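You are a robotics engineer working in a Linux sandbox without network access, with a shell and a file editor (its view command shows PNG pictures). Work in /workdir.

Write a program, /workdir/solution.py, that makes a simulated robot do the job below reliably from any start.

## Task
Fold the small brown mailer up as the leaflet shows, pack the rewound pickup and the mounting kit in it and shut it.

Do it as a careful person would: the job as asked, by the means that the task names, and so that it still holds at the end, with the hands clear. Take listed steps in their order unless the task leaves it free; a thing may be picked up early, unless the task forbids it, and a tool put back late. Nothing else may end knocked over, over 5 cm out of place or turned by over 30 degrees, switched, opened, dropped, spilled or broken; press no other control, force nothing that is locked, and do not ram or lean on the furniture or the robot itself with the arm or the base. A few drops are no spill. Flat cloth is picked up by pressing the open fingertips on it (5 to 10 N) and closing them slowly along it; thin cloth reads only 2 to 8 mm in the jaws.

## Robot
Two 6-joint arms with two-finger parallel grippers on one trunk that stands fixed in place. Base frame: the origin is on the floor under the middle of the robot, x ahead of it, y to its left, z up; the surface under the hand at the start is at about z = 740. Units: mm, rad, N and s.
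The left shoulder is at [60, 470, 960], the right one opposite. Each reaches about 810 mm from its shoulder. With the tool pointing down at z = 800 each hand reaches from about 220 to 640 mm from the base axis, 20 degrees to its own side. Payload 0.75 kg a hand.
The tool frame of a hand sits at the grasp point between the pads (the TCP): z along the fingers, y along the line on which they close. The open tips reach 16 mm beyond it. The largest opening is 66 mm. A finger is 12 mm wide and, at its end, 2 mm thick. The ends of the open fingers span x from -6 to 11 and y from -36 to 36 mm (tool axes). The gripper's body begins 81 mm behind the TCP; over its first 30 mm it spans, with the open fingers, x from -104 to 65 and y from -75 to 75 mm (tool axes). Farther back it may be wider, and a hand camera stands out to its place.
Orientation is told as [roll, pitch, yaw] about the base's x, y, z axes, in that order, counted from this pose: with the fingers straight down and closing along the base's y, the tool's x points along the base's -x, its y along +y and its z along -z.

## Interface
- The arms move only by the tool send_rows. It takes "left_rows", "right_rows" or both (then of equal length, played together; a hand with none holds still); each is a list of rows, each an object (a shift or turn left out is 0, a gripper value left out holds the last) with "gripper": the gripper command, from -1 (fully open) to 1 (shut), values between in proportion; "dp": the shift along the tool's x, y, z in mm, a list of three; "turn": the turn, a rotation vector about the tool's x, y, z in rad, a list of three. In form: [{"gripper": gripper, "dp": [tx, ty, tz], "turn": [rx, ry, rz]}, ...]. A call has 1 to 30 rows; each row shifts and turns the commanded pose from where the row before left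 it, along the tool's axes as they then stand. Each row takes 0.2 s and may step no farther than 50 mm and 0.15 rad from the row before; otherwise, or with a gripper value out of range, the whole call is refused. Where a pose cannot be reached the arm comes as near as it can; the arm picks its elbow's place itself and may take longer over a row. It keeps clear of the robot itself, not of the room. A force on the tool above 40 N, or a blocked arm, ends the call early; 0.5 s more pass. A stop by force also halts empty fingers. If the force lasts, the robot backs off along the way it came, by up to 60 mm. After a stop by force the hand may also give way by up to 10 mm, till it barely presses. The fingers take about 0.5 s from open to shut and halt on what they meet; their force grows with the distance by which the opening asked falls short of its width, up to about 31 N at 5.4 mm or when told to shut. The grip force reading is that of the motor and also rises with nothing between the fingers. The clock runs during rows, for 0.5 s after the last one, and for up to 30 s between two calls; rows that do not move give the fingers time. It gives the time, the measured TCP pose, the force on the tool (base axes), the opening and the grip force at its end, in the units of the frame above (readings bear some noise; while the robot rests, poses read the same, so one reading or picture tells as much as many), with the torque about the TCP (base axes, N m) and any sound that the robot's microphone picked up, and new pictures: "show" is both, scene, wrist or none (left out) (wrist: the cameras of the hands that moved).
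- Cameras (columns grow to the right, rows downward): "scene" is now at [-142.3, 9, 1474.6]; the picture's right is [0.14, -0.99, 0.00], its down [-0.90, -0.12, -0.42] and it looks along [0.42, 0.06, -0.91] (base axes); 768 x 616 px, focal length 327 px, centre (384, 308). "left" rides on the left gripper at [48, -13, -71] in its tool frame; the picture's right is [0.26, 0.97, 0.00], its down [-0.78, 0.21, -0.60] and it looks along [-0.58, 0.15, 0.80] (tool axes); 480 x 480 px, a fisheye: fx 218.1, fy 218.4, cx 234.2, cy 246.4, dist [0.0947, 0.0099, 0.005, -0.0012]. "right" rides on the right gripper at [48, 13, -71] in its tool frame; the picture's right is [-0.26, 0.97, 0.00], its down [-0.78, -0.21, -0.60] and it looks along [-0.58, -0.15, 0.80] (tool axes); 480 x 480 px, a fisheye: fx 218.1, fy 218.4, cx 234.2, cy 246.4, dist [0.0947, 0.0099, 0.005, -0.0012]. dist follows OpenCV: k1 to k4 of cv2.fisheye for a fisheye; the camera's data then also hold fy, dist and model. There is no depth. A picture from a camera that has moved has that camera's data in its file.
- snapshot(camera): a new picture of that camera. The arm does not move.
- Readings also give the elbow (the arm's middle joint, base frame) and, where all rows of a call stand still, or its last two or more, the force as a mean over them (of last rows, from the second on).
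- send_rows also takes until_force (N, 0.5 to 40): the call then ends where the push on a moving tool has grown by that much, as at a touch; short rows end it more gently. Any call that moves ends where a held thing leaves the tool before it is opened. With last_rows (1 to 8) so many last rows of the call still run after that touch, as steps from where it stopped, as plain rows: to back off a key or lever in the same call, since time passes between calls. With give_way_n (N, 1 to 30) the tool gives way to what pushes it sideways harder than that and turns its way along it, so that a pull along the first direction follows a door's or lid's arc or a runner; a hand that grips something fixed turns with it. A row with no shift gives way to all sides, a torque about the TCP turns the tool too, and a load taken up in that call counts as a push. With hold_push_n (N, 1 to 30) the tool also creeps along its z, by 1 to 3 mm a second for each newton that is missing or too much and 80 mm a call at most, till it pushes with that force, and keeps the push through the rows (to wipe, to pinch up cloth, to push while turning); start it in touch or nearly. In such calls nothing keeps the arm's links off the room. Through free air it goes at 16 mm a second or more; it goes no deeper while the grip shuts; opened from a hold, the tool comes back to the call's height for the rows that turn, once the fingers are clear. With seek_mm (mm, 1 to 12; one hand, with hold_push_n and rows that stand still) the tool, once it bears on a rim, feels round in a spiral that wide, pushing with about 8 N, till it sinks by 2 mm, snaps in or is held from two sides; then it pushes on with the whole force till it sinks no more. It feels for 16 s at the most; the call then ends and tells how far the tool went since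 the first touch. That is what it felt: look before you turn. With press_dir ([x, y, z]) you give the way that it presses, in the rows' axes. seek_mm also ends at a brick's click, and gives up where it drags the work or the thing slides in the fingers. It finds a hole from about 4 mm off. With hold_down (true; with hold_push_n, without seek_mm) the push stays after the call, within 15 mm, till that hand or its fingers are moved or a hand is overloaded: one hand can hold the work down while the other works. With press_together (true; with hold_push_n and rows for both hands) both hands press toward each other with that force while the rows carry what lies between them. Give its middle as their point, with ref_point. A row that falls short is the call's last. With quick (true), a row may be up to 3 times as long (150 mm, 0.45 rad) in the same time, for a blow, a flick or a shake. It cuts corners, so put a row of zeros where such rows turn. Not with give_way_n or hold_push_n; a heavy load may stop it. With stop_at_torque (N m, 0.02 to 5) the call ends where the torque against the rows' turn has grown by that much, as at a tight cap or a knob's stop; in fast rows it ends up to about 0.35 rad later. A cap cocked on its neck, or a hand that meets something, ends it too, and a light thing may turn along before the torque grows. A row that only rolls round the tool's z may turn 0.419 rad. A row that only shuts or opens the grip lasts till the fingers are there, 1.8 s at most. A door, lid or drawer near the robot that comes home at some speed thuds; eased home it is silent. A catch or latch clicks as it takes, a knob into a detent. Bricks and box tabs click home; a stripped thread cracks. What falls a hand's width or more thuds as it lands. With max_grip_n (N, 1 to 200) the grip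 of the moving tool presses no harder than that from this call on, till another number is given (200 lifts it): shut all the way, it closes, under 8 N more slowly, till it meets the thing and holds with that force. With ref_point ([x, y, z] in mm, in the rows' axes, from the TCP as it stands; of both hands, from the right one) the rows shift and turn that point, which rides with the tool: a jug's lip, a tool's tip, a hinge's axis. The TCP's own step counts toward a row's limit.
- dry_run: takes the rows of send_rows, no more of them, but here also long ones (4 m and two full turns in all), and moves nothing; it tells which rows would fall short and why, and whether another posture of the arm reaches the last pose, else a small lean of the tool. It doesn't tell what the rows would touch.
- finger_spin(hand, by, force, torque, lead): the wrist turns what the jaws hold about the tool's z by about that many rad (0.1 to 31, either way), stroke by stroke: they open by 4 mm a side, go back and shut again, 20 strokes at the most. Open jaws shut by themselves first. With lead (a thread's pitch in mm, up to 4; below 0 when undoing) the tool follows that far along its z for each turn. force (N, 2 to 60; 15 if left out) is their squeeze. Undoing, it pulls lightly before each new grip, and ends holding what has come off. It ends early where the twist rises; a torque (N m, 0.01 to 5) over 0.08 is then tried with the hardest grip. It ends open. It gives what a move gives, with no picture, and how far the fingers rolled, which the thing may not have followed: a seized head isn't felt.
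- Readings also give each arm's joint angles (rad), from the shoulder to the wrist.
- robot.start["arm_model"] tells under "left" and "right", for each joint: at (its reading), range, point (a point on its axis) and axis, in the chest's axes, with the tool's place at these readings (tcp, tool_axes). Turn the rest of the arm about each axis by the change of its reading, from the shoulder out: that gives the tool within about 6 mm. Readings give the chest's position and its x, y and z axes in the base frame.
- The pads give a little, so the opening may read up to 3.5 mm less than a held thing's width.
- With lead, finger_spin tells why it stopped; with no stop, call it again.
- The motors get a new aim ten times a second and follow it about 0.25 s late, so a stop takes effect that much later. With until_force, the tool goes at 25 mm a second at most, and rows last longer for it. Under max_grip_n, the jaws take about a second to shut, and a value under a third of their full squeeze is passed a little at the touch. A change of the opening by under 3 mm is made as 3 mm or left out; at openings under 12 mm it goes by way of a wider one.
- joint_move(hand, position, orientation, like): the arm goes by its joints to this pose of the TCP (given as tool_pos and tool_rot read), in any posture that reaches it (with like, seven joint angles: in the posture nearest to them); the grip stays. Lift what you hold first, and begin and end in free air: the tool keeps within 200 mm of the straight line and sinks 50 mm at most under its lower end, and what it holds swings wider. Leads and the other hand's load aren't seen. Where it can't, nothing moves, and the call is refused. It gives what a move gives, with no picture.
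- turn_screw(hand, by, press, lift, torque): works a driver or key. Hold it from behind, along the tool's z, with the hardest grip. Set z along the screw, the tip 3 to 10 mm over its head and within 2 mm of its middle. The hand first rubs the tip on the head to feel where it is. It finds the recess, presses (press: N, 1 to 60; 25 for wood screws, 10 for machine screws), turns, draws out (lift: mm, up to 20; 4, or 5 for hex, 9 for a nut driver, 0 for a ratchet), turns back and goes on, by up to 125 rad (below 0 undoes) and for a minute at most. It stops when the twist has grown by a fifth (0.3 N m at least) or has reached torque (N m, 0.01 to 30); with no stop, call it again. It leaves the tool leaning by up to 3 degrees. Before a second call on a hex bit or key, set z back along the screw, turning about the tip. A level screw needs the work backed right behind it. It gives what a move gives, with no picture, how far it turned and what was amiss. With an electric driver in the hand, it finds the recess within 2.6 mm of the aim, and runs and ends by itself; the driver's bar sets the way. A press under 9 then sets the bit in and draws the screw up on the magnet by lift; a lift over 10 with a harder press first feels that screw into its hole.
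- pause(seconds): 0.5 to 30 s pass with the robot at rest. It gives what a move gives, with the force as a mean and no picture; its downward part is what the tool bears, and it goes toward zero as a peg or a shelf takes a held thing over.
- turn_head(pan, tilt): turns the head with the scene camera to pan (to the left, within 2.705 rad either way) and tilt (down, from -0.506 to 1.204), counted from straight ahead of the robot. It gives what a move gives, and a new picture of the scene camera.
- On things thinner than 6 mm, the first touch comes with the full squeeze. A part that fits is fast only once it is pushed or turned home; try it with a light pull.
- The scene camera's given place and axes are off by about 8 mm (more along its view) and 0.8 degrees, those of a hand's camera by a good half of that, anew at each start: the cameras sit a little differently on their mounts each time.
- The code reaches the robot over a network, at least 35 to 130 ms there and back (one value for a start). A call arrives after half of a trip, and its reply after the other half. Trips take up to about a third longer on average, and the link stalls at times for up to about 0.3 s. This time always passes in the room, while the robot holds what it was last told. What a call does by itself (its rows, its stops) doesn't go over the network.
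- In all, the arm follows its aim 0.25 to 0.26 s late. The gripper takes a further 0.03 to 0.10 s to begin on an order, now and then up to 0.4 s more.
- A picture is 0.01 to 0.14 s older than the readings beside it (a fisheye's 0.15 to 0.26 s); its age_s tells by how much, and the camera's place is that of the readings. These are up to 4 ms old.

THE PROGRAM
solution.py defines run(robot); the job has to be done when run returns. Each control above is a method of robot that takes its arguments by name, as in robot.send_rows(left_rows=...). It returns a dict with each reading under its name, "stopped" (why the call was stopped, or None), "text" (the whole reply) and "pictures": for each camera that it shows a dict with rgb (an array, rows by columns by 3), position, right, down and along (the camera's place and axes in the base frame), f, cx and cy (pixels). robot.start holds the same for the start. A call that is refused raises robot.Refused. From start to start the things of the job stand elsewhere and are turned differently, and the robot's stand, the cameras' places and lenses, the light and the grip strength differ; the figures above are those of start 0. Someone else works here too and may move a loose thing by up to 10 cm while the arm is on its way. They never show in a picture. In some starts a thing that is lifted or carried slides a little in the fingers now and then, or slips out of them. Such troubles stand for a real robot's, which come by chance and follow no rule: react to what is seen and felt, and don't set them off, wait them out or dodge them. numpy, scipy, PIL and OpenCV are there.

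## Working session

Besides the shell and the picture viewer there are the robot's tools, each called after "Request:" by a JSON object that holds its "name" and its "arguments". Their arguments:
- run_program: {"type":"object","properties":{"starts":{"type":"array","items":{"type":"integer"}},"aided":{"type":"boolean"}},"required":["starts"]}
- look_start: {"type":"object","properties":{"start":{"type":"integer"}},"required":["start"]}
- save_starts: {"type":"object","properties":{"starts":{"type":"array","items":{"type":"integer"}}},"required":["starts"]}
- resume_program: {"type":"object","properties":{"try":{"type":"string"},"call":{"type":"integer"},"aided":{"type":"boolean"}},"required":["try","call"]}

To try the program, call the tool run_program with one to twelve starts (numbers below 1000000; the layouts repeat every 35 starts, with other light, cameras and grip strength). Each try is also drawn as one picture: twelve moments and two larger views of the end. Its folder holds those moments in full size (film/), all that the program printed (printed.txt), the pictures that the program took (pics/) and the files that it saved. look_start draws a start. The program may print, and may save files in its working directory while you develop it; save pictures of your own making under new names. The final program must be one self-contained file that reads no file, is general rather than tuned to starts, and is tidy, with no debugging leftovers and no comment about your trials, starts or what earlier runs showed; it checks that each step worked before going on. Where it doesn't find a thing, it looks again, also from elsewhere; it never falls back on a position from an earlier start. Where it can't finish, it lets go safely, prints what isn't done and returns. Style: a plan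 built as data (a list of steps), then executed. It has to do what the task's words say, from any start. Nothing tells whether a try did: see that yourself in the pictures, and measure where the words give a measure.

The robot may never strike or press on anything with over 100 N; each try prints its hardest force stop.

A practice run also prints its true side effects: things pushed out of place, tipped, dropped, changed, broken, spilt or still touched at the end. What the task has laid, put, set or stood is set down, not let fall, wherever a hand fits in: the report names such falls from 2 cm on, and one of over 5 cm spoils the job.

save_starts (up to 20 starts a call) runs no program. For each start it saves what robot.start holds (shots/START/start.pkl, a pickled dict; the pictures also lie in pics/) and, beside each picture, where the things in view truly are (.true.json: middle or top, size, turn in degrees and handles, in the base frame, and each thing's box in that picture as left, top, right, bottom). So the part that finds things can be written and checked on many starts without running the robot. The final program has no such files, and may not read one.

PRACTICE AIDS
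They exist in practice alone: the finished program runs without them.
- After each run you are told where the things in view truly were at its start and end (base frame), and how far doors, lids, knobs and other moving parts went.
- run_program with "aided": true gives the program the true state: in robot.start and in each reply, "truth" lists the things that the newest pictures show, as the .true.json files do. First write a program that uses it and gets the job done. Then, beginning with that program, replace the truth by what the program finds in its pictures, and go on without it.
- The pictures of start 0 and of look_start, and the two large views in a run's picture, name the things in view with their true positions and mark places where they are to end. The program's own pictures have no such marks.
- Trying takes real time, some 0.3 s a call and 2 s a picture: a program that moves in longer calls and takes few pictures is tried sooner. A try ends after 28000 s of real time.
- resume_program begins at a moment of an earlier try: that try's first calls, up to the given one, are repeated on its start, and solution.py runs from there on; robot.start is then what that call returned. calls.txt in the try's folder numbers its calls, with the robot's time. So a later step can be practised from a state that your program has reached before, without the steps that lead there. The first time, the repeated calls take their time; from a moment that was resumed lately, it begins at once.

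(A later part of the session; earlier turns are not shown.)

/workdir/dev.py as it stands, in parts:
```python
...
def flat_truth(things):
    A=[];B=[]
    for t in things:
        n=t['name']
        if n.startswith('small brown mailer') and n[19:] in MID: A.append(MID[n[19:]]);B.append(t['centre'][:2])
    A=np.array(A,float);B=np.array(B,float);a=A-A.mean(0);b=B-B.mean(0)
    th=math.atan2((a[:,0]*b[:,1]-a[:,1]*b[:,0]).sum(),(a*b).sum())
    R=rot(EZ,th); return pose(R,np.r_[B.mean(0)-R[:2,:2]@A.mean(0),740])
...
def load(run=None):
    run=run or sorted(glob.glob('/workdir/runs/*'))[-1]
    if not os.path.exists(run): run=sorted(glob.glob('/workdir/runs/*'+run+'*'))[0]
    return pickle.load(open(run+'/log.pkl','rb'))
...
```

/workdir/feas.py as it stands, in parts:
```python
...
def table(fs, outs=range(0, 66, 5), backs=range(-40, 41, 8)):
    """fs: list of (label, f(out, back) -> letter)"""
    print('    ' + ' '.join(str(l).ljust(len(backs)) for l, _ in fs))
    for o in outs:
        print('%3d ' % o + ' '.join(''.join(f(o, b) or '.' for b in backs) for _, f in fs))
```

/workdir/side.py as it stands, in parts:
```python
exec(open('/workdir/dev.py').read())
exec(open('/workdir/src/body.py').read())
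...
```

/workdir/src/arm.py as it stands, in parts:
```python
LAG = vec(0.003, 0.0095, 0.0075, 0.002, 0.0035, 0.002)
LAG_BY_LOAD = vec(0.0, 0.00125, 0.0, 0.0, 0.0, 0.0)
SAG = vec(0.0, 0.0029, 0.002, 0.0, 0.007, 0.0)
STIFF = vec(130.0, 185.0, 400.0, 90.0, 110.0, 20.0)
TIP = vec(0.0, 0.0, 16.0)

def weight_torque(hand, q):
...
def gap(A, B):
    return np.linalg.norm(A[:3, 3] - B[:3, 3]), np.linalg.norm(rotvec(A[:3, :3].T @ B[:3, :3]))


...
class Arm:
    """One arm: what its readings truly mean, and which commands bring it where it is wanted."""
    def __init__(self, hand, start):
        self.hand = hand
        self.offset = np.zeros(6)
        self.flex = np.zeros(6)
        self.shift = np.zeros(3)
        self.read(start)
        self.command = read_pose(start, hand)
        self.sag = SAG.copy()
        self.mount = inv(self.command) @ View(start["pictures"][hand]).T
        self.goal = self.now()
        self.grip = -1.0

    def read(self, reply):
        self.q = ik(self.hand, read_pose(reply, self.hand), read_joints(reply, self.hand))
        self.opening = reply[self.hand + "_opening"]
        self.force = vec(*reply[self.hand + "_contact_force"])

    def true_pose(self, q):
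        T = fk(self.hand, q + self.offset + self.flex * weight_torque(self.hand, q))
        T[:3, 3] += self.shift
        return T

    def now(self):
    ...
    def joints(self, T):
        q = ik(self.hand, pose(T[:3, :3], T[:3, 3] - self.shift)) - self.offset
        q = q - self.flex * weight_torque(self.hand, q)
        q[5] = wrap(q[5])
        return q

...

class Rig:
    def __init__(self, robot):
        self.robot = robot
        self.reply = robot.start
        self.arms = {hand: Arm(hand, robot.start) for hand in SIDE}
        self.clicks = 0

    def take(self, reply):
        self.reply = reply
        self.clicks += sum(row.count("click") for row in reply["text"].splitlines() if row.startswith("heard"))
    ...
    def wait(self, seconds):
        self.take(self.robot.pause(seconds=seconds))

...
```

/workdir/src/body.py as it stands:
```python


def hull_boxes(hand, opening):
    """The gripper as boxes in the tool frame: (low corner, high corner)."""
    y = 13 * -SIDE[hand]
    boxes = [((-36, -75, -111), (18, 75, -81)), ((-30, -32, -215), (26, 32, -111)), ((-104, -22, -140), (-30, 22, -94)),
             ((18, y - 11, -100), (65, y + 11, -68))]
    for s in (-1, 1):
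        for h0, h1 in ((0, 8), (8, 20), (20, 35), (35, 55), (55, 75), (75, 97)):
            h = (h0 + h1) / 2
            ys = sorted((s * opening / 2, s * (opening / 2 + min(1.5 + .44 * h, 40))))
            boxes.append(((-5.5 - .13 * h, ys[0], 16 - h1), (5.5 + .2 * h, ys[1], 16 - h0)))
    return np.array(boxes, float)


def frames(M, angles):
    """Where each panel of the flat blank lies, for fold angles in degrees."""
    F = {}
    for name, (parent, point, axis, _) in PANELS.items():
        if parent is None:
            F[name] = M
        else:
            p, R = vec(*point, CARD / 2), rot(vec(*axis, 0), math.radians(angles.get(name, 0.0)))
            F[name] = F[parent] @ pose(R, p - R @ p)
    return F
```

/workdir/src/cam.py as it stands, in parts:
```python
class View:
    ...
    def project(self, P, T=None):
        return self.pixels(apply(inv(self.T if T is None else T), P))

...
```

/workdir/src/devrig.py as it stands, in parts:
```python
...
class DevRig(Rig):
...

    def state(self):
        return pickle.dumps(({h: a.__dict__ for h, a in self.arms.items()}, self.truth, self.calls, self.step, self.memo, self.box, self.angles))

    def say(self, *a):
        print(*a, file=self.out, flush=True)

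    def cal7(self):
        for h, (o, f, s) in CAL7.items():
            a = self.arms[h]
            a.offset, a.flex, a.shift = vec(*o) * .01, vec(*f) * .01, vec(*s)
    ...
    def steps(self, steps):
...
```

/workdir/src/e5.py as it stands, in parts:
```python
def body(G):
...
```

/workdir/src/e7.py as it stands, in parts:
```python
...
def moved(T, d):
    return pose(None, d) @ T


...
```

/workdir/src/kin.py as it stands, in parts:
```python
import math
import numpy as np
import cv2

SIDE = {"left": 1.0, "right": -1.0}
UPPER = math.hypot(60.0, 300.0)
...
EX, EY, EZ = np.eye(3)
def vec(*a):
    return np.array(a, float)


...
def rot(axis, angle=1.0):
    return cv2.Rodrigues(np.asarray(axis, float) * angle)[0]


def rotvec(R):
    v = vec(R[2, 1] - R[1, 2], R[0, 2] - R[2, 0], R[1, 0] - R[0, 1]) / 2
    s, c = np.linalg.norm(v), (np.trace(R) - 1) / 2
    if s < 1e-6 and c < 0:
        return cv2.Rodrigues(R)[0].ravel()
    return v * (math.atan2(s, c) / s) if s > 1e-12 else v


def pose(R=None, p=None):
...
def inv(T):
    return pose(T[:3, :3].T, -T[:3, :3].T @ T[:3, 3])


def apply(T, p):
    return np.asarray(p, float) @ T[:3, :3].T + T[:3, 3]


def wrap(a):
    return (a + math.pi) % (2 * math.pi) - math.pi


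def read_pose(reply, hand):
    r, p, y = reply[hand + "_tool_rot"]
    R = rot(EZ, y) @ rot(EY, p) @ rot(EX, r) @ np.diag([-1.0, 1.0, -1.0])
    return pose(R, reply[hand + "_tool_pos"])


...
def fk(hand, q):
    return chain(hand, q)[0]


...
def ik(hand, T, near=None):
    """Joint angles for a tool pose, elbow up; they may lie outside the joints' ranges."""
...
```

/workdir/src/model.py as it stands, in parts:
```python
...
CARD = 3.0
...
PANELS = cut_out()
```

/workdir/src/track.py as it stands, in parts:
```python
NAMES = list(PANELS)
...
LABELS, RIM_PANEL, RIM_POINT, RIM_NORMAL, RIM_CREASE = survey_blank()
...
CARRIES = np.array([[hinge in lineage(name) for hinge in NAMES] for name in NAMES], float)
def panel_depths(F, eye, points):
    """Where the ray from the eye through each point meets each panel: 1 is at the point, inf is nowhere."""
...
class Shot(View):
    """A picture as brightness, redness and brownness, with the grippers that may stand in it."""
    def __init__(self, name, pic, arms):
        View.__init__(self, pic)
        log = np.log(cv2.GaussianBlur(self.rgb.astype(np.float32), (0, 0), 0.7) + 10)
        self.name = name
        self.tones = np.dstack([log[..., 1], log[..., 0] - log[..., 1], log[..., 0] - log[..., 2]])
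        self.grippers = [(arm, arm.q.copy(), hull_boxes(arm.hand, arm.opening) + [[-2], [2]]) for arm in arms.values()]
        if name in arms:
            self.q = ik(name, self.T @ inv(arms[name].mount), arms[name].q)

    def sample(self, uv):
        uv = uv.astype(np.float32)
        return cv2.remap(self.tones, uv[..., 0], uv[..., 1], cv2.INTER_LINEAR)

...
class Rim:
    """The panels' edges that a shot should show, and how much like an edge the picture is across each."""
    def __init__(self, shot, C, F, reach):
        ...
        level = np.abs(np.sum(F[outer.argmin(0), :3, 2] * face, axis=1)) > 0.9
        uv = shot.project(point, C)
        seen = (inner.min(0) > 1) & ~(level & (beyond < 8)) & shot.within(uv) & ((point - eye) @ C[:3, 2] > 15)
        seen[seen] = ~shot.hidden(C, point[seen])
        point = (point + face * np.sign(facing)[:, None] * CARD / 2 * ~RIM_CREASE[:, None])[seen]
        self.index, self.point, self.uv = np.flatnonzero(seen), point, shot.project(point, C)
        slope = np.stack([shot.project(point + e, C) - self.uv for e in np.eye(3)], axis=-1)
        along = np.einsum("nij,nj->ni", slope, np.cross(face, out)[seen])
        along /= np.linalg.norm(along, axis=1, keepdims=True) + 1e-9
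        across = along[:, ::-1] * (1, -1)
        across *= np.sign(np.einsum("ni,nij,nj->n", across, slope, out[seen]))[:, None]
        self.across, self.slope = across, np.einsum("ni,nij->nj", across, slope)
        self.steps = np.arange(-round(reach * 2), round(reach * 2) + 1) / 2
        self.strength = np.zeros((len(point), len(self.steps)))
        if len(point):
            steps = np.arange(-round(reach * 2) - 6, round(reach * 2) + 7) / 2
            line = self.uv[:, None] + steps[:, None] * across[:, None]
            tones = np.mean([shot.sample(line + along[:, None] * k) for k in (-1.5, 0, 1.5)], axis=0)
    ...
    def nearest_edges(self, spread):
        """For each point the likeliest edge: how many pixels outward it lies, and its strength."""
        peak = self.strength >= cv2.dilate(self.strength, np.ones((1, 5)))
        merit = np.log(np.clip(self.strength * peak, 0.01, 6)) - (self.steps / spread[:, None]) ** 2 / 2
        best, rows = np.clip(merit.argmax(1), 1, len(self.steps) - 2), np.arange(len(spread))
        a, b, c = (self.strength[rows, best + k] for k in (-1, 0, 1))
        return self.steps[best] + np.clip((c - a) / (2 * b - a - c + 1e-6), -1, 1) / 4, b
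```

```bash
cd /workdir
mkdir -p f; cp src/kin.py src/cam.py src/model.py src/body.py src/arm.py src/track.py f/
python3 - <<'E'
import re
p='/workdir/f/arm.py';s=open(p).read()
s=s.replace("TIP = vec(0.0, 0.0, 16.0)","TIP = vec(2.9, 0.0, 16.0)")
s=s.replace('''        self.flex = np.zeros(6)
''','').replace('''        self.sag = SAG.copy()
''','').replace('self.sag','SAG')
s=s.replace('''        T = fk(self.hand, q + self.offset + self.flex * weight_torque(self.hand, q))
        T[:3, 3] += self.shift
        return T
''','''        return moved(fk(self.hand, q + self.offset), self.shift)
''')
s=s.replace('''        q = ik(self.hand, pose(T[:3, :3], T[:3, 3] - self.shift)) - self.offset
        q = q - self.flex * weight_torque(self.hand, q)
''','''        q = ik(self.hand, moved(T, -self.shift)) - self.offset
''')
open(p,'w').write(s)
p='/workdir/f/kin.py';s=open(p).read()
s=s.replace('''def wrap(a):''','''def moved(T, shift):
    return pose(T[:3, :3], T[:3, 3] + shift)


def on_table(x, y, yaw):
    return pose(rot(EZ, yaw), (x, y, TABLE))


def wrap(a):''').replace('''SIDE = {''','''TABLE = 740.0
SIDE = {''')
open(p,'w').write(s)
p='/workdir/f/body.py';s=open(p).read()
s=s.replace("((-5.5 - .13 * h, ys[0], 16 - h1), (5.5 + .2 * h, ys[1], 16 - h0))","((-2.6 - .13 * h, ys[0], 16 - h1), (8.4 + .2 * h, ys[1], 16 - h0))")
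s=s[:s.index('def frames')]+'''def frames(M, folds):
    """Where each panel of the flat blank lies, for its creases' angles in degrees."""
    F = {}
    for (name, (parent, point, axis, _)), angle in zip(PANELS.items(), folds):
        p, R = vec(*point, CARD / 2), rot(vec(*axis, 0), math.radians(angle))
        F[name] = F[parent] @ pose(R, p - R @ p) if parent else M
    return np.array(list(F.values()))
'''
open(p,'w').write(s)
p='/workdir/f/track.py';s=open(p).read()
s=s.replace('''        if name in arms:
            self.q = ik(name, self.T @ inv(arms[name].mount), arms[name].q)
''','''        self.q = arms[name].q.copy() if name in arms else None
''')
s=s.replace('''        along /= np.linalg.norm(along, axis=1, keepdims=True) + 1e-9
''','''        self.weight = np.minimum(np.linalg.norm(along, axis=1) * 3, 1) * np.where(RIM_CREASE[seen], 0.3, 1)
        along /= np.linalg.norm(along, axis=1, keepdims=True) + 1e-9
''')
s+='''
    def merit(self):
        """Above zero where most of the edges are there."""
        closeness = 1 - 0.5 * (self.steps / self.steps[-1]) ** 2
        return self.weight @ ((np.minimum(self.strength / 2.5, 1) * closeness).max(1, initial=0) - 0.45)


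def lattice(centre, spans, steps):
    axes = [c + step * np.arange(-round(span / step), round(span / step) + 1) for c, span, step in zip(centre, spans, steps)]
    return np.stack(np.meshgrid(*axes), axis=-1).reshape(-1, len(axes))


def placed(places, points):
    """The points for each place (x, y, yaw) on the table."""
    c, s = np.cos(places[:, 2:]), np.sin(places[:, 2:])
    x, y, z = points.T
    return np.stack([places[:, :1] + c * x - s * y, places[:, 1:2] + s * x + c * y, TABLE + z + 0 * c], axis=-1)


def card_cue(inside, outside):
    return np.clip((outside[..., 1] - inside[..., 1]) / 0.1, -0.5, 1) * (inside[..., 2] > 0.6)


def search(shot, C, points, normals, cue, centre, reach, turn, coarse=8.0):
    """The place (x, y, yaw) where an outline stands out best in a shot, and how well (1 at the best)."""
    radius = np.linalg.norm(points[:, :2], axis=1).max()
    spans = (reach, reach, turn)
    for step in (coarse, coarse / 3, coarse / 9):
        places, band = lattice(centre, spans, (step, step, step * 1.5 / radius)), max(step * 0.7, 2.5)
        scores = np.concatenate([
            cue(*(shot.sample(shot.project(placed(part, points + normals * d), C)) for d in (-band, band))).mean(1)
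            for part in np.array_split(places, len(places) // 4000 + 1)])
        centre, spans = places[scores.argmax()], (step * 1.3, step * 1.3, step * 2 / radius)
    return centre, scores.max()


PLACE, FOLDS = slice(0, 3), slice(3, 20)
MOUNT = {"scene": slice(20, 26), "left": slice(26, 32), "right": slice(32, 38)}
SHAKE = {"scene": slice(38, 44), "left": slice(44, 50), "right": slice(50, 56)}
JOINTS = {"left": slice(56, 65), "right": slice(65, 74)}


class Tracker:
    """One estimate of the mailer's place and folds and of the cameras' and arms' errors, kept up from edges."""

    def __init__(self, arms):
        self.arms = arms
        self.x, spread = np.zeros(74), np.ones(74)
        for name in MOUNT:
            spread[MOUNT[name]] = [8, 8, 12, .012, .012, .012] if name == "scene" else [3, 3, 6, .008, .008, .008]
        for hand in JOINTS:
            spread[JOINTS[hand]] = [.01, .008, .008, .04, .04, .04, 6, 5, 3]
        self.P = np.diag(spread ** 2)
        self.support = np.zeros((2, len(NAMES)))

    @property
    def box(self):
        return on_table(*self.x[PLACE])

    def fold(self, name):
        return self.x[FOLDS][NAMES.index(name)]

    def frames(self, x):
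        return frames(on_table(*x[PLACE]), x[FOLDS])

    def camera(self, shot, x=None):
        x = self.x if x is None else x
        C, error = shot.T, x[MOUNT[shot.name]] + x[SHAKE[shot.name]]
        if shot.name in JOINTS:
            offset, shift = np.split(x[JOINTS[shot.name]], [6])
            C = moved(fk(shot.name, shot.q + offset), shift) @ self.arms[shot.name].mount
        return C @ pose(rot(error[3:]), error[:3])

    def reset(self, part, value, spread):
        self.x[part] = value
        self.P[part] = self.P[:, part] = 0
        self.P[part, part] = np.diag(np.square(spread))

    def expect(self, name, angle, spread):
        k = FOLDS.start + NAMES.index(name)
        self.reset(slice(k, k + 1), angle, [spread])

    def loosen(self, shift):
        self.P[PLACE, PLACE] += np.diag([shift, shift, shift / 200]) ** 2
        self.P[FOLDS, FOLDS] += np.diag(np.where(np.abs(self.x[FOLDS]) > 6, 2.0, 0.3) ** 2)

    def merit(self, shots, x, reach=2.5):
        F = self.frames(x)
        return sum(Rim(s, self.camera(s, x), F, reach * (1 if s.name == "scene" else 2)).merit() for s in shots)

    def slopes(self, shot, rim, x):
        """How many pixels outward each edge point moves for each unknown."""
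        F, C = self.frames(x), self.camera(shot, x)
        wrench = np.c_[rim.slope, np.cross(rim.point, rim.slope)]
        J = np.zeros((len(wrench), len(x)))
        J[:, PLACE] = wrench @ np.array([[*EX, 0, 0, 0], [*EY, 0, 0, 0], [x[1], -x[0], 0, *EZ]]).T
        for k, (_, point, axis, _) in enumerate(PANELS.values()):
            w = F[k, :3, :3] @ np.radians([*axis, 0])
            twist = np.r_[np.cross(apply(F[k], (*point, CARD / 2)), w), w]
            J[:, FOLDS.start + k] = wrench @ twist * CARRIES[RIM_PANEL[rim.index], k] * (k > 0)
        for j in np.r_[MOUNT[shot.name], SHAKE[shot.name], JOINTS.get(shot.name, slice(0, 0))]:
            D = self.camera(shot, x + 1e-5 * (np.arange(len(x)) == j)) @ inv(C)
            J[:, j] = wrench @ np.r_[D[:3, 3], rotvec(D[:3, :3])] / -1e-5
        return J

    def refine(self, shots, x):
        """Draws the model onto the edges from the guess x; gives the state, its covariance and its merit."""
        prior, doubt = np.linalg.inv(self.P), np.sqrt(np.diag(self.P))
        doubt[FOLDS] = np.minimum(doubt[FOLDS], 4) / doubt[FOLDS]
        doubt[:FOLDS.start] = doubt[FOLDS.stop:] = 1
        P = self.P * np.outer(doubt, doubt)
        for share in (1, .6, .35, .2, .1, 0, 0):
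            rows = []
            for shot in shots:
                rim = Rim(shot, self.camera(shot, x), self.frames(x), 4 + share * (6 if shot.name == "scene" else 30))
                J, scale = self.slopes(shot, rim, x), np.linalg.norm(rim.slope, axis=1)
                fine = 0.5 + 0.6 * scale
                spread = fine * 1.5 + share * np.sqrt(np.sum(J @ P * J, axis=1))
                offset, strength = rim.nearest_edges(spread)
                rows.append((J, offset, rim.weight * (strength > 1) / (1 + (2 * scale) ** 2), spread, fine))
            J, offset, weight, spread, fine = (np.concatenate(column) for column in zip(*rows))
            step = np.zeros(len(x))
            for k in range(1, 6):
                trust = weight / (1 + ((offset - J @ step) / np.maximum(1.5 * spread / k, 1.5 * fine)) ** 2) ** 2
                H = prior + J.T @ (J * trust[:, None])
                step = np.linalg.solve(H, J.T @ (trust * offset) + prior @ (self.x - x))
            x = x + step
        return x, np.linalg.inv(H), self.merit(shots, x, 1.5) - (x - self.x) @ prior @ (x - self.x) / 2

    def scan(self, shots, x):
        """Tries each doubtful crease over its whole range."""
        x, spread = x.copy(), np.sqrt(np.diag(self.P))
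        for k in np.flatnonzero(spread[FOLDS] > 5) + FOLDS.start:
            merits = {}
            for d in np.arange(-2.2 * spread[k], 2.2 * spread[k], 3.0):
                x[k] = max(self.x[k] + d, -2)
                merits[x[k]] = self.merit(shots, x) - (d / spread[k]) ** 2 / 2
            x[k] = max(merits, key=merits.get)
        return x

    def update(self, shots, tries=1):
        """Takes in new shots; gives the share of the expected edges that were found."""
        for name, part in SHAKE.items():
            self.reset(part, 0, [.4] * 3 + [.0004] * 3 if name == "scene" else [1.0] * 3 + [.004] * 3)
        first = self.refine(shots, self.scan(shots, self.x))
        guesses = np.random.default_rng(0).multivariate_normal(self.x, self.P, tries - 1)
        guesses[:, FOLDS] = first[0][FOLDS]
        again = [self.scan(shots, first[0])] if np.diag(self.P)[FOLDS].max() > 25 else []
        self.x, self.P, _ = max([first] + [self.refine(shots, x) for x in [*again, *guesses]], key=lambda fit: fit[2])
        self.support[:] = 0
        for shot in shots:
            rim = Rim(shot, self.camera(shot), self.frames(self.x), 1.5 if shot.name == "scene" else 3)
            for row, counts in enumerate((rim.strength.max(1, initial=0) > 1.2, 1)):
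                self.support[row] += np.bincount(RIM_PANEL[rim.index], rim.weight * counts, len(NAMES))
        for hand, arm in self.arms.items():
            arm.correct(*np.split(self.x[JOINTS[hand]], [6]))
        return self.support[0].sum() / (self.support[1].sum() + 10)

    def hunt(self, shot, centre, reach, turn):
        """Looks for the mailer, folded as last seen, far and wide in a scene shot."""
        F, C = frames(np.eye(4), self.x[FOLDS]), self.camera(shot)
        R = F[RIM_PANEL, :3, :3]
        points = np.einsum("nij,nj->ni", R, RIM_POINT) + F[RIM_PANEL, :3, 3]
        normals, eye = np.einsum("nij,nj->ni", R, RIM_NORMAL), apply(inv(on_table(*centre)), C[:3, 3])
        outline = np.flatnonzero(np.isinf(panel_depths(F, eye, points + normals * 5).min(0)))
        outline = outline[::len(outline) // 70 + 1]
        place, _ = search(shot, C, points[outline], normals[outline], card_cue, centre, reach, turn, 10.0)
        self.reset(PLACE, place, [15, 15, .05])
'''
open(p,'w').write(s)
p='/workdir/f/arm.py';s=open(p).read()
s=s.replace('''    def true_pose(self, q):''','''    def correct(self, offset, shift):
        q = self.joints(self.goal)
        self.offset, self.shift = offset, shift
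        self.goal = self.true_pose(q)

    def true_pose(self, q):''')
open(p,'w').write(s)
E
cat > fd.py <<'E'
import pickle, json, glob, os, sys, time
for _f in ('kin','cam','model','body','arm','track'): exec(compile(open('/workdir/f/%s.py'%_f).read(),_f+'.py','exec'))
_s=open('/workdir/dev.py').read()
exec('\n'.join(l for l in _s.split('\n') if not l.startswith('exec(')))
def tname(n): return n.replace('small brown mailer', '').replace(' wall', '').replace(' lid', ' ' if 'wing' in n else ' lid').replace(' flap', '').strip().replace('  ', ' ')
def short(n): return ''.join(w[0] for w in n.split()) if ' ' in n else n
def place_of(M): return vec(M[0,3],M[1,3],math.atan2(M[1,0],M[0,0]))
def draw(K,s,S=1,x=None):
    x=K.x if x is None else x
    im=s.rgb;r=Rim(s,K.camera(s,x),K.frames(x),1.5 if s.name=='scene' else 3);o=np.zeros(2)
    if s.name=='scene':
        o=s.project(apply(on_table(*x[:3]),(0,30,30)),K.camera(s,x)).astype(int)-96;im=im[o[1]:o[1]+192,o[0]:o[0]+192];S*=2.5
    im=cv2.resize(im,None,fx=S,fy=S,interpolation=cv2.INTER_CUBIC).copy()
    for u,st in zip(r.uv,r.strength.max(1,initial=0)): cv2.circle(im,tuple(np.int32((u-o+.5)*S)),1,(0,255,0) if st>1.2 else (255,0,255),-1)
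    return im
E
cat > /tmp/t1.py <<'E'
exec(open('/workdir/fd.py').read())
t0=time.time()
for i in range(35):
    d,th=shot(i);arms={h:Arm(h,d) for h in SIDE};K=Tracker(arms);s=Shot('scene',d['pictures']['scene'],arms)
    K.hunt(s,(370,170,-math.pi/2),220,1.0);x0=K.x[:3].copy();q=K.update([s]);M=place_of(flat_truth(th))
    print(i,(x0-M)*[1,1,57],(K.x[:3]-M)*[1,1,57],'%.2f'%q,end='\n' if i%2 else ' | ')
print(time.time()-t0)
for n in (7,18,14):
    L=load('runs/056_start%d'%n);d,th=shot(n);arms={h:Arm(h,d) for h in SIDE};K=Tracker(arms);D=[d for d in L if 'pics' in d];seen={h:0 for h in MOUNT};out=[];t0=time.time()
    for i,d in enumerate(D[1:2]+D[2:74:6]+D[3:74:6]):
        for h in SIDE: arms[h].q=d['q'][h];arms[h].opening=d['open'][h]
        (c,p),=d['pics'].items();s=Shot(c,p,arms)
        if i==0: K.hunt(s,(370,170,-math.pi/2),220,1.0)
        q=K.update([s],tries=8 if seen[c]<2 else 1);seen[c]+=1;out.append(q)
        if i in (12,24):
            M=flat_truth(th);print(n,(K.x[:3]-place_of(M))*[1,1,57],[(K.x[JOINTS[h]]*([100]*6+[1]*3)).round(1).tolist() for h in SIDE],[(K.x[MOUNT[h]]*([1]*3+[100]*3)).round(1).tolist() for h in MOUNT])
    print(np.round(out,2),time.time()-t0)
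E
python3 /tmp/t1.py
```

```text
0 [4.76 9.85 0.12] [-3.75  4.5   0.38] 0.96 | 1 [ 9.54 25.58  0.11] [-0.89 14.07  0.55] 0.96
2 [ 5.66 17.18 -0.51] [-0.4  10.38  0.02] 0.87 | 3 [ 1.33 -4.21 -0.68] [-0.21 -7.1  -0.53] 0.96
4 [ 8.3  -6.31 -0.12] [ 4.53 -6.61 -0.17] 0.84 | 5 [-11.91  -4.06   0.81] [-1.06  4.01  0.56] 0.71
6 [  4.43 -13.26  -0.82] [  3.43 -14.31  -0.65] 0.88 | 7 [-3.23 -7.06  0.15] [-5.75 -5.66 -0.  ] 0.77
8 [11.19  6.19  1.5 ] [-1.02  2.94  0.89] 0.70 | 9 [17.51  0.21 -0.35] [12.17 -1.78 -0.45] 0.96
10 [12.45 -1.05  0.4 ] [ 5.74 -1.99  0.58] 0.69 | 11 [ 9.39  9.84 -0.23] [ 0.08  2.37 -0.31] 0.79
12 [ 7.42  5.75 -0.49] [-5.08 -7.92 -0.53] 0.75 | 13 [-4.3  10.24  0.22] [-7.64  7.87  0.46] 0.96
14 [ 6.96 13.71 -0.9 ] [ 2.11  7.1  -0.38] 0.94 | 15 [-10.73  -6.44   0.79] [-3.95 -1.94  0.5 ] 0.79
16 [ 5.14  9.94 -0.43] [-1.54  1.62  0.23] 0.83 | 17 [-3.13 11.35 -0.11] [-14.21   5.54   0.2 ] 0.96
18 [-5.06 -3.98 -0.27] [-6.8  -4.79 -0.24] 0.95 | 19 [-0.3   3.4  -0.81] [-1.99 -0.22 -0.41] 0.95
20 [ 9.11 -6.07  0.76] [ 4.82 -5.2   0.46] 0.67 | 21 [ 5.2   0.32 -0.15] [ 7.17 -1.8   0.11] 0.95
22 [10.83 -3.31 -0.85] [ 7.26 -2.63 -0.86] 0.96 | 23 [12.5  -1.72 -0.21] [ 6.21 -4.85 -0.02] 0.89
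24 [13.54  9.48 -1.25] [ 5.57 -1.86 -0.71] 0.90 | 25 [ 21.65 -13.12   0.13] [ 12.54 -15.12  -0.02] 0.79
26 [-19.82   2.     1.62] [-10.86   8.93   1.03] 0.95 | 27 [-0.55  3.07  0.32] [-3.46  1.71  0.35] 0.96
28 [13.09  1.2  -1.21] [ 8.94 -3.28 -0.73] 0.79 | 29 [-15.36 -17.34   0.17] [-5.75 -7.53 -0.31] 0.96
30 [  1.13 -21.21  -0.02] [  4.81 -15.71  -0.44] 0.96 | 31 [ 4.38 19.27 -0.19] [-1.26 10.03  0.31] 0.96
32 [4.85 7.32 0.23] [-6.41  0.43  0.59] 0.95 | 33 [ 16.38 -20.68   0.33] [ 10.18 -17.25   0.12] 0.69
34 [-8.49 -5.56 -0.  ] [-4.19 -4.18  0.13] 0.70 | 20.620146989822388
7 [ 4.38 -4.07  0.03] [[-0.3, -0.3, -0.1, -3.0, -6.6, 4.5, -4.6, -1.0, 0.7], [-0.2, 0.3, 0.3, -2.0, -1.4, 1.9, -0.8, 0.8, 0.5]] [[-0.0, -6.3, 9.6, 0.2, -0.4, 0.2], [1.1, 5.0, 0.9, -0.7, -0.1, 0.1], [3.4, -0.2, 5.1, -0.5, 0.6, 0.4]]
7 [ 5.1  -3.02 -0.09] [[-0.1, -0.5, 0.1, -2.8, -6.4, 4.8, -4.4, -1.5, -0.1], [-0.3, 0.4, 0.2, -1.9, -1.5, 1.9, -1.1, 0.8, 1.2]] [[-0.8, -6.1, 10.0, 0.3, -0.5, 0.4], [0.7, 5.5, 0.9, -0.6, -0.1, 0.1], [3.5, -0.8, 6.2, -0.5, 0.6, 0.4]]
[0.77 0.9  0.92 0.95 0.9  0.93 0.85 0.93 0.9  0.91 0.95 0.91 0.82 0.81 0.94 0.91 0.89 0.85 0.84 0.96 0.9  0.95 0.9  0.91 0.76] 4.177027225494385
18 [-5.25 -0.53 -0.09] [[-0.6, 0.2, -0.1, 2.4, 1.3, -0.7, -3.2, -3.0, -0.2], [-0.2, 0.4, 0.3, 0.2, 3.1, -3.3, 2.1, 1.5, -0.0]] [[-3.2, -1.5, 1.5, -0.2, -0.1, -0.1], [0.1, 1.7, 0.7, -0.9, -0.1, -0.1], [-0.6, 2.0, -1.9, 0.0, 0.4, 0.1]]
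18 [-5.04  0.08 -0.06] [[-0.6, 0.3, -0.1, 2.6, 1.2, -0.9, -3.3, -3.3, 0.2], [-0.2, 0.4, 0.3, 0.2, 3.1, -3.3, 2.0, 1.7, 0.2]] [[-3.4, -1.8, 1.7, -0.2, -0.2, -0.2], [0.3, 2.1, 0.8, -0.8, -0.1, -0.2], [-0.7, 1.9, -1.4, 0.0, 0.4, 0.1]]
[0.96 0.89 0.95 0.96 0.89 0.95 0.94 0.87 0.86 0.91 0.86 0.88 0.9  0.9  0.89 0.94 0.94 0.94 0.92 0.9  0.85 0.83 0.92 0.73 0.94] 4.25935959815979
14 [-0.1   1.44  0.11] [[-0.6, 0.1, -0.1, 3.7, 3.7, -4.3, 3.5, -0.6, -0.9], [0.6, 0.0, -0.0, -1.1, -0.9, 3.3, -1.1, 3.4, -0.8]] [[4.1, 5.1, 9.8, 0.3, 0.2, -1.1], [-2.1, -2.2, 2.3, -0.6, -0.1, -0.2], [-0.7, -3.3, -3.7, -0.6, -0.7, -0.3]]
14 [-1.17  1.64  0.18] [[-0.8, 0.2, 0.0, 3.7, 3.7, -4.6, 4.0, -0.5, -0.5], [0.8, -0.0, 0.1, -1.2, -0.9, 3.4, -1.2, 3.5, -0.8]] [[4.7, 5.4, 9.1, 0.3, 0.2, -1.2], [-2.0, -2.3, 2.2, -0.7, -0.1, -0.2], [-0.8, -3.5, -3.8, -0.7, -0.6, -0.3]]
[0.94 0.82 0.85 0.94 0.85 0.93 0.91 0.9  0.91 0.9  0.76 0.93 0.8  0.83 0.93 0.95 0.95 0.87 0.94 0.88 0.9  0.84 0.74 0.77 0.74] 4.263593912124634
```

```bash
cd /workdir; cat > /tmp/t2.py <<'E'
exec(open('/workdir/fd.py').read())
print('LAG',LAG*1e3,'BYLOAD',LAG_BY_LOAD*1e3,'SAG',SAG*1e3)
for n in (7,18,14):
  L=load('runs/056_start%d'%n)
  for h in SIDE:
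    I=[i for i,d in enumerate(L) if h in d.get('pics',{})];Q=np.array([L[i]['q'][h] for i in I])
    Cm=np.array([ik(h,L[i-1]['cmd'][h],L[i]['q'][h]) for i in I]);E=(Cm-Q)[1:];D=np.diff(Q,axis=0);G=np.array([weight_torque(h,q) for q in Q])[1:]
    Qe=np.array([ik(h,read_pose(L[i-2],h),L[i]['q'][h]) for i in I]);late=(Q-Qe)[1:]
    o=[]
    for j in range(6):
        m=np.abs(D[:,j])>.04;s=np.sign(D[m,j]);A=np.c_[s,G[m,j],s*0+1] if j in(1,2,3,4) else np.c_[s,s*0+1]
        if j==1: A=np.c_[s*(LAG[1]+LAG_BY_LOAD[1]*np.abs(G[m,1]))/LAG[1],G[m,1],s*0+1]
        w=np.linalg.lstsq(A,E[m,j],rcond=None)[0];o.append('%s~%.1f'%((w*1e3).round(1).tolist(),np.std(E[m,j]-A@w)*1e3))
    print(n,h,*o,'late',np.abs(late).mean(0)*1e3)
print('G',G.mean(0),G.std(0))
for i in range(35):
    d,th=shot(i);arms={h:Arm(h,d) for h in SIDE};K=Tracker(arms);s=Shot('scene',d['pictures']['scene'],arms)
    K.reset(PLACE,place_of(flat_truth(th)),[.1,.1,.001]);K.P[:]*=1;K.update([s],tries=6);C=K.camera(s)
    g=lattice((480,-100),(320,450),(4,4));t=s.sample(s.project(np.c_[g,g[:,0]*0+740],C)[None].reshape(226*1,-1,2) if 0 else s.project(np.c_[g,g[:,0]*0+740],C).reshape(-1,161,2)).reshape(-1,3)
    ref=np.median(t[(np.abs(g[:,0]-420)<100)&(np.abs(g[:,1]+200)<150)],0)
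    k=vec(*[x for x in th if x['name']=='mounting kit'][0]['centre'][:2])
    far=(np.linalg.norm(g-k,axis=1)>130)&(g[:,0]>480)
    white=far&(t[:,2]<.55*ref[2])&(t[:,0]>ref[0]+.15);red=far&(t[:,1]>ref[1]+.25)
    w=np.sort(g[white&(np.abs(g[:,1]-20)<110),0]);w2=np.sort(g[white&(g[:,1]>-130),0]);r=np.sort(g[red&(g[:,1]>-430)&(g[:,1]<-250),0])
    col=t[:,0].reshape(-1,161)[(np.abs(g[::161,1]+250)<40)].mean(0);e=g[:161,0][np.flatnonzero((col<ref[0]-.8)&(g[:161,0]<330))]
    print(i,'leaf',w[5:6],w2[5:6],'shirt',r[10:11],'edge',e[-1:],end='\n' if i%3==2 else ' | ')
E
python3 /tmp/t2.py
```

```text
LAG [3.  9.5 7.5 2.  3.5 2. ] BYLOAD [0.   1.25 0.   0.   0.   0.  ] SAG [0.  2.9 2.  0.  7.  0. ]
7 left [3.0, -0.6]~1.7 [8.7, -0.9, -14.3]~3.7 [6.6, -4.3, 8.1]~5.8 [3.1, -12.9, -2.1]~3.1 [3.9, -3.9, -0.1]~3.5 [3.0, -0.7]~4.1 late [1.17 2.34 3.5  3.57 2.87 2.9 ]
7 right [3.1, -0.3]~1.3 [8.2, -2.7, -1.2]~2.7 [5.5, 1.9, -12.8]~4.6 [2.2, -9.9, 0.3]~4.5 [2.3, -12.4, 1.4]~4.5 [1.5, -1.2]~5.0 late [0.97 1.69 3.22 3.49 3.06 2.55]
18 left [2.9, -0.1]~2.3 [9.6, -1.2, -12.9]~2.7 [7.5, -7.3, 17.8]~5.3 [1.5, -14.1, -0.2]~6.6 [5.5, -12.1, 0.4]~4.3 [1.9, -0.2]~7.8 late [1.06 1.78 3.22 3.39 3.14 2.47]
18 right [1.9, 0.3]~2.1 [9.6, -2.4, -5.8]~2.7 [5.5, -3.5, 6.4]~4.3 [1.9, -6.8, 1.8]~7.5 [3.9, -0.9, 0.8]~3.2 [5.3, -0.3]~8.3 late [1.21 1.67 2.84 4.14 2.91 2.25]
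14 left [2.3, -0.9]~1.3 [9.1, -1.9, -7.7]~1.9 [7.9, 0.5, -9.9]~3.8 [2.3, -2.7, -0.1]~4.2 [3.8, -8.7, 1.8]~2.6 [2.5, -0.1]~4.6 late [1.27 1.52 3.3  3.63 2.82 3.08]
14 right [2.3, -0.5]~1.0 [9.4, -2.1, -7.8]~2.3 [7.2, -4.0, 8.3]~4.5 [2.4, -7.9, 2.1]~4.1 [3.8, -7.4, 0.6]~3.4 [0.9, -1.5]~4.8 late [0.97 1.92 3.86 4.22 3.16 2.76]
G [ 0.    8.26  3.62 -0.22  0.04  0.  ] [0.   0.95 0.37 0.2  0.24 0.  ]
0 leaf [676] [652] shirt [564] edge [] | 1 leaf [668] [636] shirt [508] edge [] | 2 leaf [664] [660] shirt [656] edge []
3 leaf [708] [700] shirt [608] edge [248] | 4 leaf [592] [592] shirt [512] edge [164] | 5 leaf [616] [616] shirt [520] edge []
6 leaf [604] [600] shirt [516] edge [] | 7 leaf [588] [580] shirt [520] edge [] | 8 leaf [616] [616] shirt [516] edge []
9 leaf [676] [664] shirt [564] edge [] | 10 leaf [604] [584] shirt [604] edge [] | 11 leaf [668] [660] shirt [564] edge []
12 leaf [600] [600] shirt [512] edge [176] | 13 leaf [700] [700] shirt [620] edge [248] | 14 leaf [624] [592] shirt [516] edge []
15 leaf [636] [636] shirt [568] edge [] | 16 leaf [628] [628] shirt [564] edge [] | 17 leaf [728] [728] shirt [548] edge [300]
18 leaf [712] [712] shirt [612] edge [248] | 19 leaf [732] [708] shirt [612] edge [248] | 20 leaf [620] [608] shirt [512] edge []
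21 leaf [684] [684] shirt [612] edge [248] | 22 leaf [660] [660] shirt [564] edge [] | 23 leaf [624] [596] shirt [512] edge []
24 leaf [672] [628] shirt [564] edge [] | 25 leaf [652] [652] shirt [564] edge [] | 26 leaf [736] [736] shirt [664] edge [300]
27 leaf [708] [700] shirt [620] edge [248] | 28 leaf [676] [660] shirt [560] edge [] | 29 leaf [712] [712] shirt [616] edge [248]
30 leaf [652] [652] shirt [564] edge [] | 31 leaf [664] [648] shirt [568] edge [] | 32 leaf [712] [712] shirt [712] edge [248]
33 leaf [608] [596] shirt [608] edge [] | 34 leaf [604] [604] shirt [512] edge [] | 
```

```bash
cd /workdir; for r in 034 039 040 049 051 054; do echo == $r; grep -E "^--|let go|  off| off |lifted|before|away|back  " runs/${r}_start7/out.txt | sed -e "s/array([^)]*)/v/g; s/ err .* op / /; s/from call.*//" | cut -c1-110 | awk '/^--/{printf "\n%s %s:",$2,$3; next}{split($0,a,"|"); printf " [%s%s]",$2,a[2]}'; echo; done
```

```text
== 034

4 hold:
5 lift_ear: [lifted lbe=72 ] [let lbe=34 ]
6 hold:
7 fold_wall: [back back=87 lbe=0 rbe=-1 ro=-0 rt=0 ] [off  ]
8 unhold:
9 drag:
10 ready:
11 hold:
12 lift_ear: [lifted lfe=77 ] [let lfe=37 ]
13 hold:
14 fold_wall: [back front=88 lfe=2 rfe=-10 ro=-0 rt=1 ] [off  ]
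15 ready:
16 sweep_ear: [off lfe=78 ]
17 sweep_ear: [off lbe=80 ]
18 hold:
19 ready:
20 lift_side: [lifted li=65 lt=14 ] [let li=30 lt=-0 ]
21 roll_side: [before  ] [off lfe=78 li=58 lt=1 ]
== 039

7 fold_wall: [back back=88 lbe=0 ro=-0 rt=0 ] [off  ]
8 unhold:
9 drag:
10 ready:
11 hold:
12 lift_ear: [lifted lfe=76 ] [let lfe=37 ]
13 hold:
14 fold_wall: [back front=88 lfe=2 rfe=-13 ro=0 rt=1 ] [off  ]
15 ready:
16 sweep_ear: [off lfe=78 ]
17 sweep_ear: [off lbe=82 ]
18 hold:
19 ready:
20 lift_side: [lifted li=61 lt=16 ] [let li=28 lt=3 ]
21 roll_side: [before  ] [off lbe=82 lfe=78 li=68 lo=54 lt=30 ]
== 040

16 sweep_ear: [off lfe=80 ]
17 sweep_ear: [off lbe=84 ]
18 prop_wall: [off back=87 lw=2 ]
19 prop_wall: [off front=87 ]
20 hold:
21 ready:
22 lift_side: [lifted li=67 lt=12 ] [let li=30 lt=2 ]
23 roll_side: [before  ] [off  ]
== 049

23 roll_side: [before back=86 front=87 lbe=84 lfe=80 li=30 rbe=-12 rfe=-13 ] [off  ]
24 ready:
25 unhold:
26 hold_front:
27 ready:
28 sweep_ear: [off rfe=80 ]
29 sweep_ear: [off rbe=87 rfe=73 ]
30 lift_side: [lifted ri=54 rt=24 ] [let ri=23 rt=8 ]
31 roll_side: [before  ] [off  ]
32 free_front:
== 051

32 ready:
33 sweep_wing: [off rw=87 ]
34 free_front:
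35 park:
36 park:
37 pack: [off  ]
38 pack: [off  ]
39 ready:
40 hold_front:
41 ready:
42 sweep_wing: [off lw=90 ]
43 shut:
== 054

44 backstop:
45 shut: [off lid=92 tuck=88 ]
```

```bash
cd /workdir; cat > f/job.py <<'E'


def rounded(length, width, height, radius):
    """Points around the top of a block with rounded corners, and their outward normals."""
    turn = np.linspace(0, 2 * math.pi, 64, endpoint=False) + 0.05
    half = vec(length, width) / 2
    ray = np.c_[np.cos(turn), np.sin(turn)]
    ray *= half / np.abs(ray).max(1, keepdims=True)
    core = np.clip(ray, radius - half, half - radius)
    normal = (ray - core) / np.linalg.norm(ray - core, axis=1, keepdims=True)
    return np.c_[core + normal * radius, np.full(64, height)], np.c_[normal, np.zeros(64)]


def blue_cue(inside, outside):
    return np.clip((outside[..., 1] - inside[..., 1]) / 0.5, -0.5, 1) * (inside[..., 1] < -0.1) * np.clip(
        inside[..., 0] - 3.2, 0, 1)


def cream_cue(inside, outside):
    paler = outside[..., 1] - inside[..., 1] + 0.3 * (inside[..., 0] - outside[..., 0])
    return np.clip(paler / 0.2, -0.5, 1) * (inside[..., 1] > -0.08) * (inside[..., 0] > 4.3) * (outside[..., 1] > -0.1)


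Thing = namedtuple("Thing", "length width height corner cue")
THINGS = {
    "board": Thing(120, 160, 8, 2, card_cue),
    "kit": Thing(56, 40, 16, 2, blue_cue),
    "pickup": Thing(70, 18, 17, 8, cream_cue),
}


class Job(Rig):
    """The robot with what it knows of the table."""

    def __init__(self, robot):
        Rig.__init__(self, robot)
        self.tracker = Tracker(self.arms)
        self.holds = {}
        self.places = {}
        self.locked = set()
        self.attempt = 0
        self.board_home = None
        self.clutter = np.zeros((0, 2))

    @property
    def box(self):
        return self.tracker.box

    def fold(self, name):
        return self.tracker.fold(name)

    def expect(self, name, angle, spread):
        self.tracker.expect(name, angle, spread)

    def shoot(self, *cameras):
        self.wait(0.6)
        return [Shot(name, self.robot.snapshot(camera=name)["pictures"][name], self.arms) for name in cameras]

    def look(self, *hands, shift=3.0):
        """Brings the mailer's place and folds up to date; gives how far it had moved."""
        tracker, before, shots = self.tracker, self.box, self.shoot("scene", *hands)
        tracker.loosen(shift)
        guess = tracker.state()
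        share = tracker.update(shots, tries=1 + int(shift // 4))
        if share < 0.6:
            near = tracker.state()
            tracker.restore(guess)
            tracker.hunt(shots[0], guess[0][PLACE], 130, 0.7)
            wide = tracker.update(shots, tries=4)
            if wide < share + 0.05:
                tracker.restore(near)
            share = max(share, wide)
        if share < 0.4:
            tracker.restore(guess)
            raise Setback("the mailer doesn't look as it should")
        distance, turn = gap(before, self.box)
        return distance + turn * 100

    def spot(self, shot, name, centre, reach, turn=math.pi / 2, floor=0.0):
        """The best place for a thing in a shot, and how well it fits there."""
        thing = THINGS[name]
        points, normals = rounded(thing.length, thing.width, floor + thing.height, thing.corner)
        coarse = min(thing.width / 4, 8.0) * (1 if reach > 40 else 0.6)
        return search(shot, self.tracker.camera(shot), points, normals, thing.cue, centre, reach, turn, coarse)

    def note_clutter(self, shot):
        """Keeps the places on the far part of the table where something other than wood or card shows."""
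        cells = lattice((620, -100), (140, 400), (5, 5))
        points = np.c_[cells, np.full(len(cells), TABLE)]
        tones = shot.sample(shot.project(points[None], self.tracker.camera(shot)))[0]
        wood = np.median(tones[cells[:, 0] < 520], axis=0)
        white = (tones[:, 2] < 0.55 * wood[2]) & (tones[:, 0] > wood[0] + 0.15)
        off_board = np.linalg.norm(cells - self.places["board"][:2], axis=1) > 115
        self.clutter = cells[(white | (tones[:, 1] > wood[1] + 0.25)) & off_board]

    def room_ahead(self, y, half_width):
        ahead = np.sort(self.clutter[np.abs(self.clutter[:, 1] - y) < half_width, 0])
        return ahead[10] - 3 if len(ahead) > 10 else 760.0
E
python3 - <<'E'
p='/workdir/f/track.py';s=open(p).read()
s=s.replace('''    def reset(self, part''','''    def state(self):
        return self.x.copy(), self.P.copy()

    def restore(self, state):
        self.x, self.P = state[0].copy(), state[1].copy()
        for hand, arm in self.arms.items():
            arm.correct(*np.split(state[0][JOINTS[hand]].copy(), [6]))

    def reset(self, part''')
s=s.replace('''        self.x, self.P, _ = max([first] + [self.refine(shots, x) for x in [*again, *guesses]], key=lambda fit: fit[2])
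''','''        self.restore(max([first] + [self.refine(shots, x) for x in [*again, *guesses]], key=lambda fit: fit[2]))
''').replace('''        for hand, arm in self.arms.items():
            arm.correct(*np.split(self.x[JOINTS[hand]], [6]))
        return''','''        return''')
open(p,'w').write(s)
p='/workdir/f/kin.py';s=open(p).read()
s=s.replace('''import math
import numpy as np
import cv2
''','''import itertools
import math
from collections import namedtuple

import cv2
import numpy as np
''')
open(p,'w').write(s)
p='/workdir/f/arm.py';s=open(p).read()
s=s.replace("SAG = vec(0.0, 0.0029, 0.002, 0.0, 0.007, 0.0)","SAG = vec(0.0, 0.0029, 0.002, 0.009, 0.007, 0.0)")
s=s.replace('''class Rig:
''','''class Setback(Exception):
    """A step didn't go as it should."""


def need(condition, complaint):
    if not condition:
        raise Setback(complaint)


class Rig:
''')
open(p,'w').write(s)
s=open('/workdir/fd.py').read().replace("'track')","'track','job')");open('/workdir/fd.py','w').write(s)
E
cat > /tmp/t3.py <<'E'
exec(open('/workdir/fd.py').read())
import types
T={}
for i in range(35):
    d,th=shot(i);J=Job(types.SimpleNamespace(start=d));K=J.tracker;s=Shot('scene',d['pictures']['scene'],J.arms)
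    K.reset(PLACE,place_of(flat_truth(th)),[.1,.1,.001]);K.update([s],tries=6)
    k,p=([x for x in th if x['name']==n][0] for n in('mounting kit','rewound pickup'));o=''
    tr={'kit':vec(*k['centre'][:2],math.radians(k['yaw'])),'pickup':vec(*p['centre'][:2],math.radians(p['yaw']))};tr['board']=tr['kit']*.55+tr['pickup']*.45
    for n in THINGS:
        t0=time.time();pl,sc=J.spot(s,n,(400,-170,0),200,floor=0 if n=='board' else 8);T[n]=time.time()-t0
        o+=' %s %.0f %.0f %.0f (%.2f)'%(n[0],*(pl-tr[n])[:2],math.degrees(wrap(2*(pl[2]-tr[n][2]))/2),sc)
    print(i,o,end='\n' if i%2 else ' | ')
print(T)
E
python3 /tmp/t3.py
```

```text
0  b 1 3 -0 (0.88) k -4 6 -0 (0.31) p -2 2 -1 (1.00) | 1  b -0 3 0 (0.97) k -3 5 -0 (0.33) p 0 -2 0 (1.00)
2  b -1 4 1 (0.84) k -3 7 -0 (0.22) p 2 2 -1 (0.93) | 3  b -1 4 -0 (0.98) k -4 5 -2 (0.30) p -4 3 -1 (0.91)
4  b -0 2 -0 (0.93) k -3 6 1 (0.28) p -4 1 -1 (1.00) | 5  b -1 3 1 (0.91) k -5 3 -0 (0.36) p 2 6 -1 (1.00)
6  b -2 4 -1 (0.97) k -6 5 0 (0.44) p 0 -1 -1 (1.00) | 7  b -0 3 -1 (0.83) k -3 5 2 (0.25) p -2 0 -0 (0.97)
8  b 1 3 1 (0.99) k -3 3 -1 (0.54) p -3 -0 0 (1.00) | 9  b -3 3 -0 (0.96) k -5 6 -1 (0.37) p 0 1 -1 (1.00)
10  b -2 5 -0 (0.93) k -4 6 -3 (0.36) p 1 2 2 (0.93) | 11  b 1 3 0 (0.84) k -2 5 -1 (0.29) p -1 1 2 (0.87)
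12  b -2 4 0 (0.91) k -5 3 1 (0.59) p -0 -2 1 (1.00) | 13  b -1 1 0 (0.82) k -5 1 -3 (0.19) p -2 6 2 (1.00)
14  b 1 2 -1 (0.90) k -4 0 2 (0.15) p -2 4 1 (1.00) | 15  b -1 4 -0 (0.87) k -5 5 0 (0.36) p 0 0 1 (0.96)
16  b -1 3 1 (0.74) k -5 5 -2 (0.47) p 2 0 2 (1.00) | 17  b 1 3 1 (0.83) k -3 2 -0 (0.24) p 2 7 -0 (0.99)
18  b -1 2 0 (0.81) k -5 3 1 (0.24) p 1 4 1 (0.92) | 19  b 2 4 0 (0.80) k -3 5 7 (0.21) p -2 2 -1 (0.92)
20  b -2 2 -0 (0.98) k -5 2 -1 (0.45) p 0 2 -1 (1.00) | 21  b -3 2 -1 (0.98) k -7 2 1 (0.24) p 2 2 1 (0.99)
22  b 1 4 -0 (0.79) k -1 5 -2 (0.17) p -1 1 -2 (0.87) | 23  b 1 2 -1 (1.00) k -1 2 0 (0.20) p -2 2 -0 (0.94)
24  b 0 5 -1 (1.00) k -4 6 -0 (0.36) p -2 2 -1 (0.98) | 25  b -0 2 0 (0.95) k -4 5 0 (0.39) p -4 2 1 (1.00)
26  b 1 3 1 (0.95) k -4 4 -0 (0.43) p -1 -1 2 (1.00) | 27  b -2 4 -0 (0.94) k -5 6 1 (0.48) p 2 2 -0 (1.00)
28  b -4 3 -0 (0.94) k -6 5 -4 (0.39) p -2 6 -0 (1.00) | 29  b 0 2 0 (0.95) k -3 6 -0 (0.31) p 2 6 -2 (0.91)
30  b 2 2 0 (0.87) k -4 4 1 (0.49) p -2 2 -0 (0.97) | 31  b 0 2 -0 (0.89) k -3 3 4 (0.32) p -3 -0 -0 (1.00)
32  b -0 2 -0 (0.74) k -4 1 -2 (0.31) p -1 6 2 (0.96) | 33  b -0 3 -0 (0.90) k -3 4 -2 (0.21) p -2 2 -0 (0.98)
34  b -1 1 0 (0.99) k -6 -0 -3 (0.10) p -2 4 2 (0.96) | {'board': 0.5274114608764648, 'kit': 0.1802046298980713, 'pickup': 1.192246913909912}
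```

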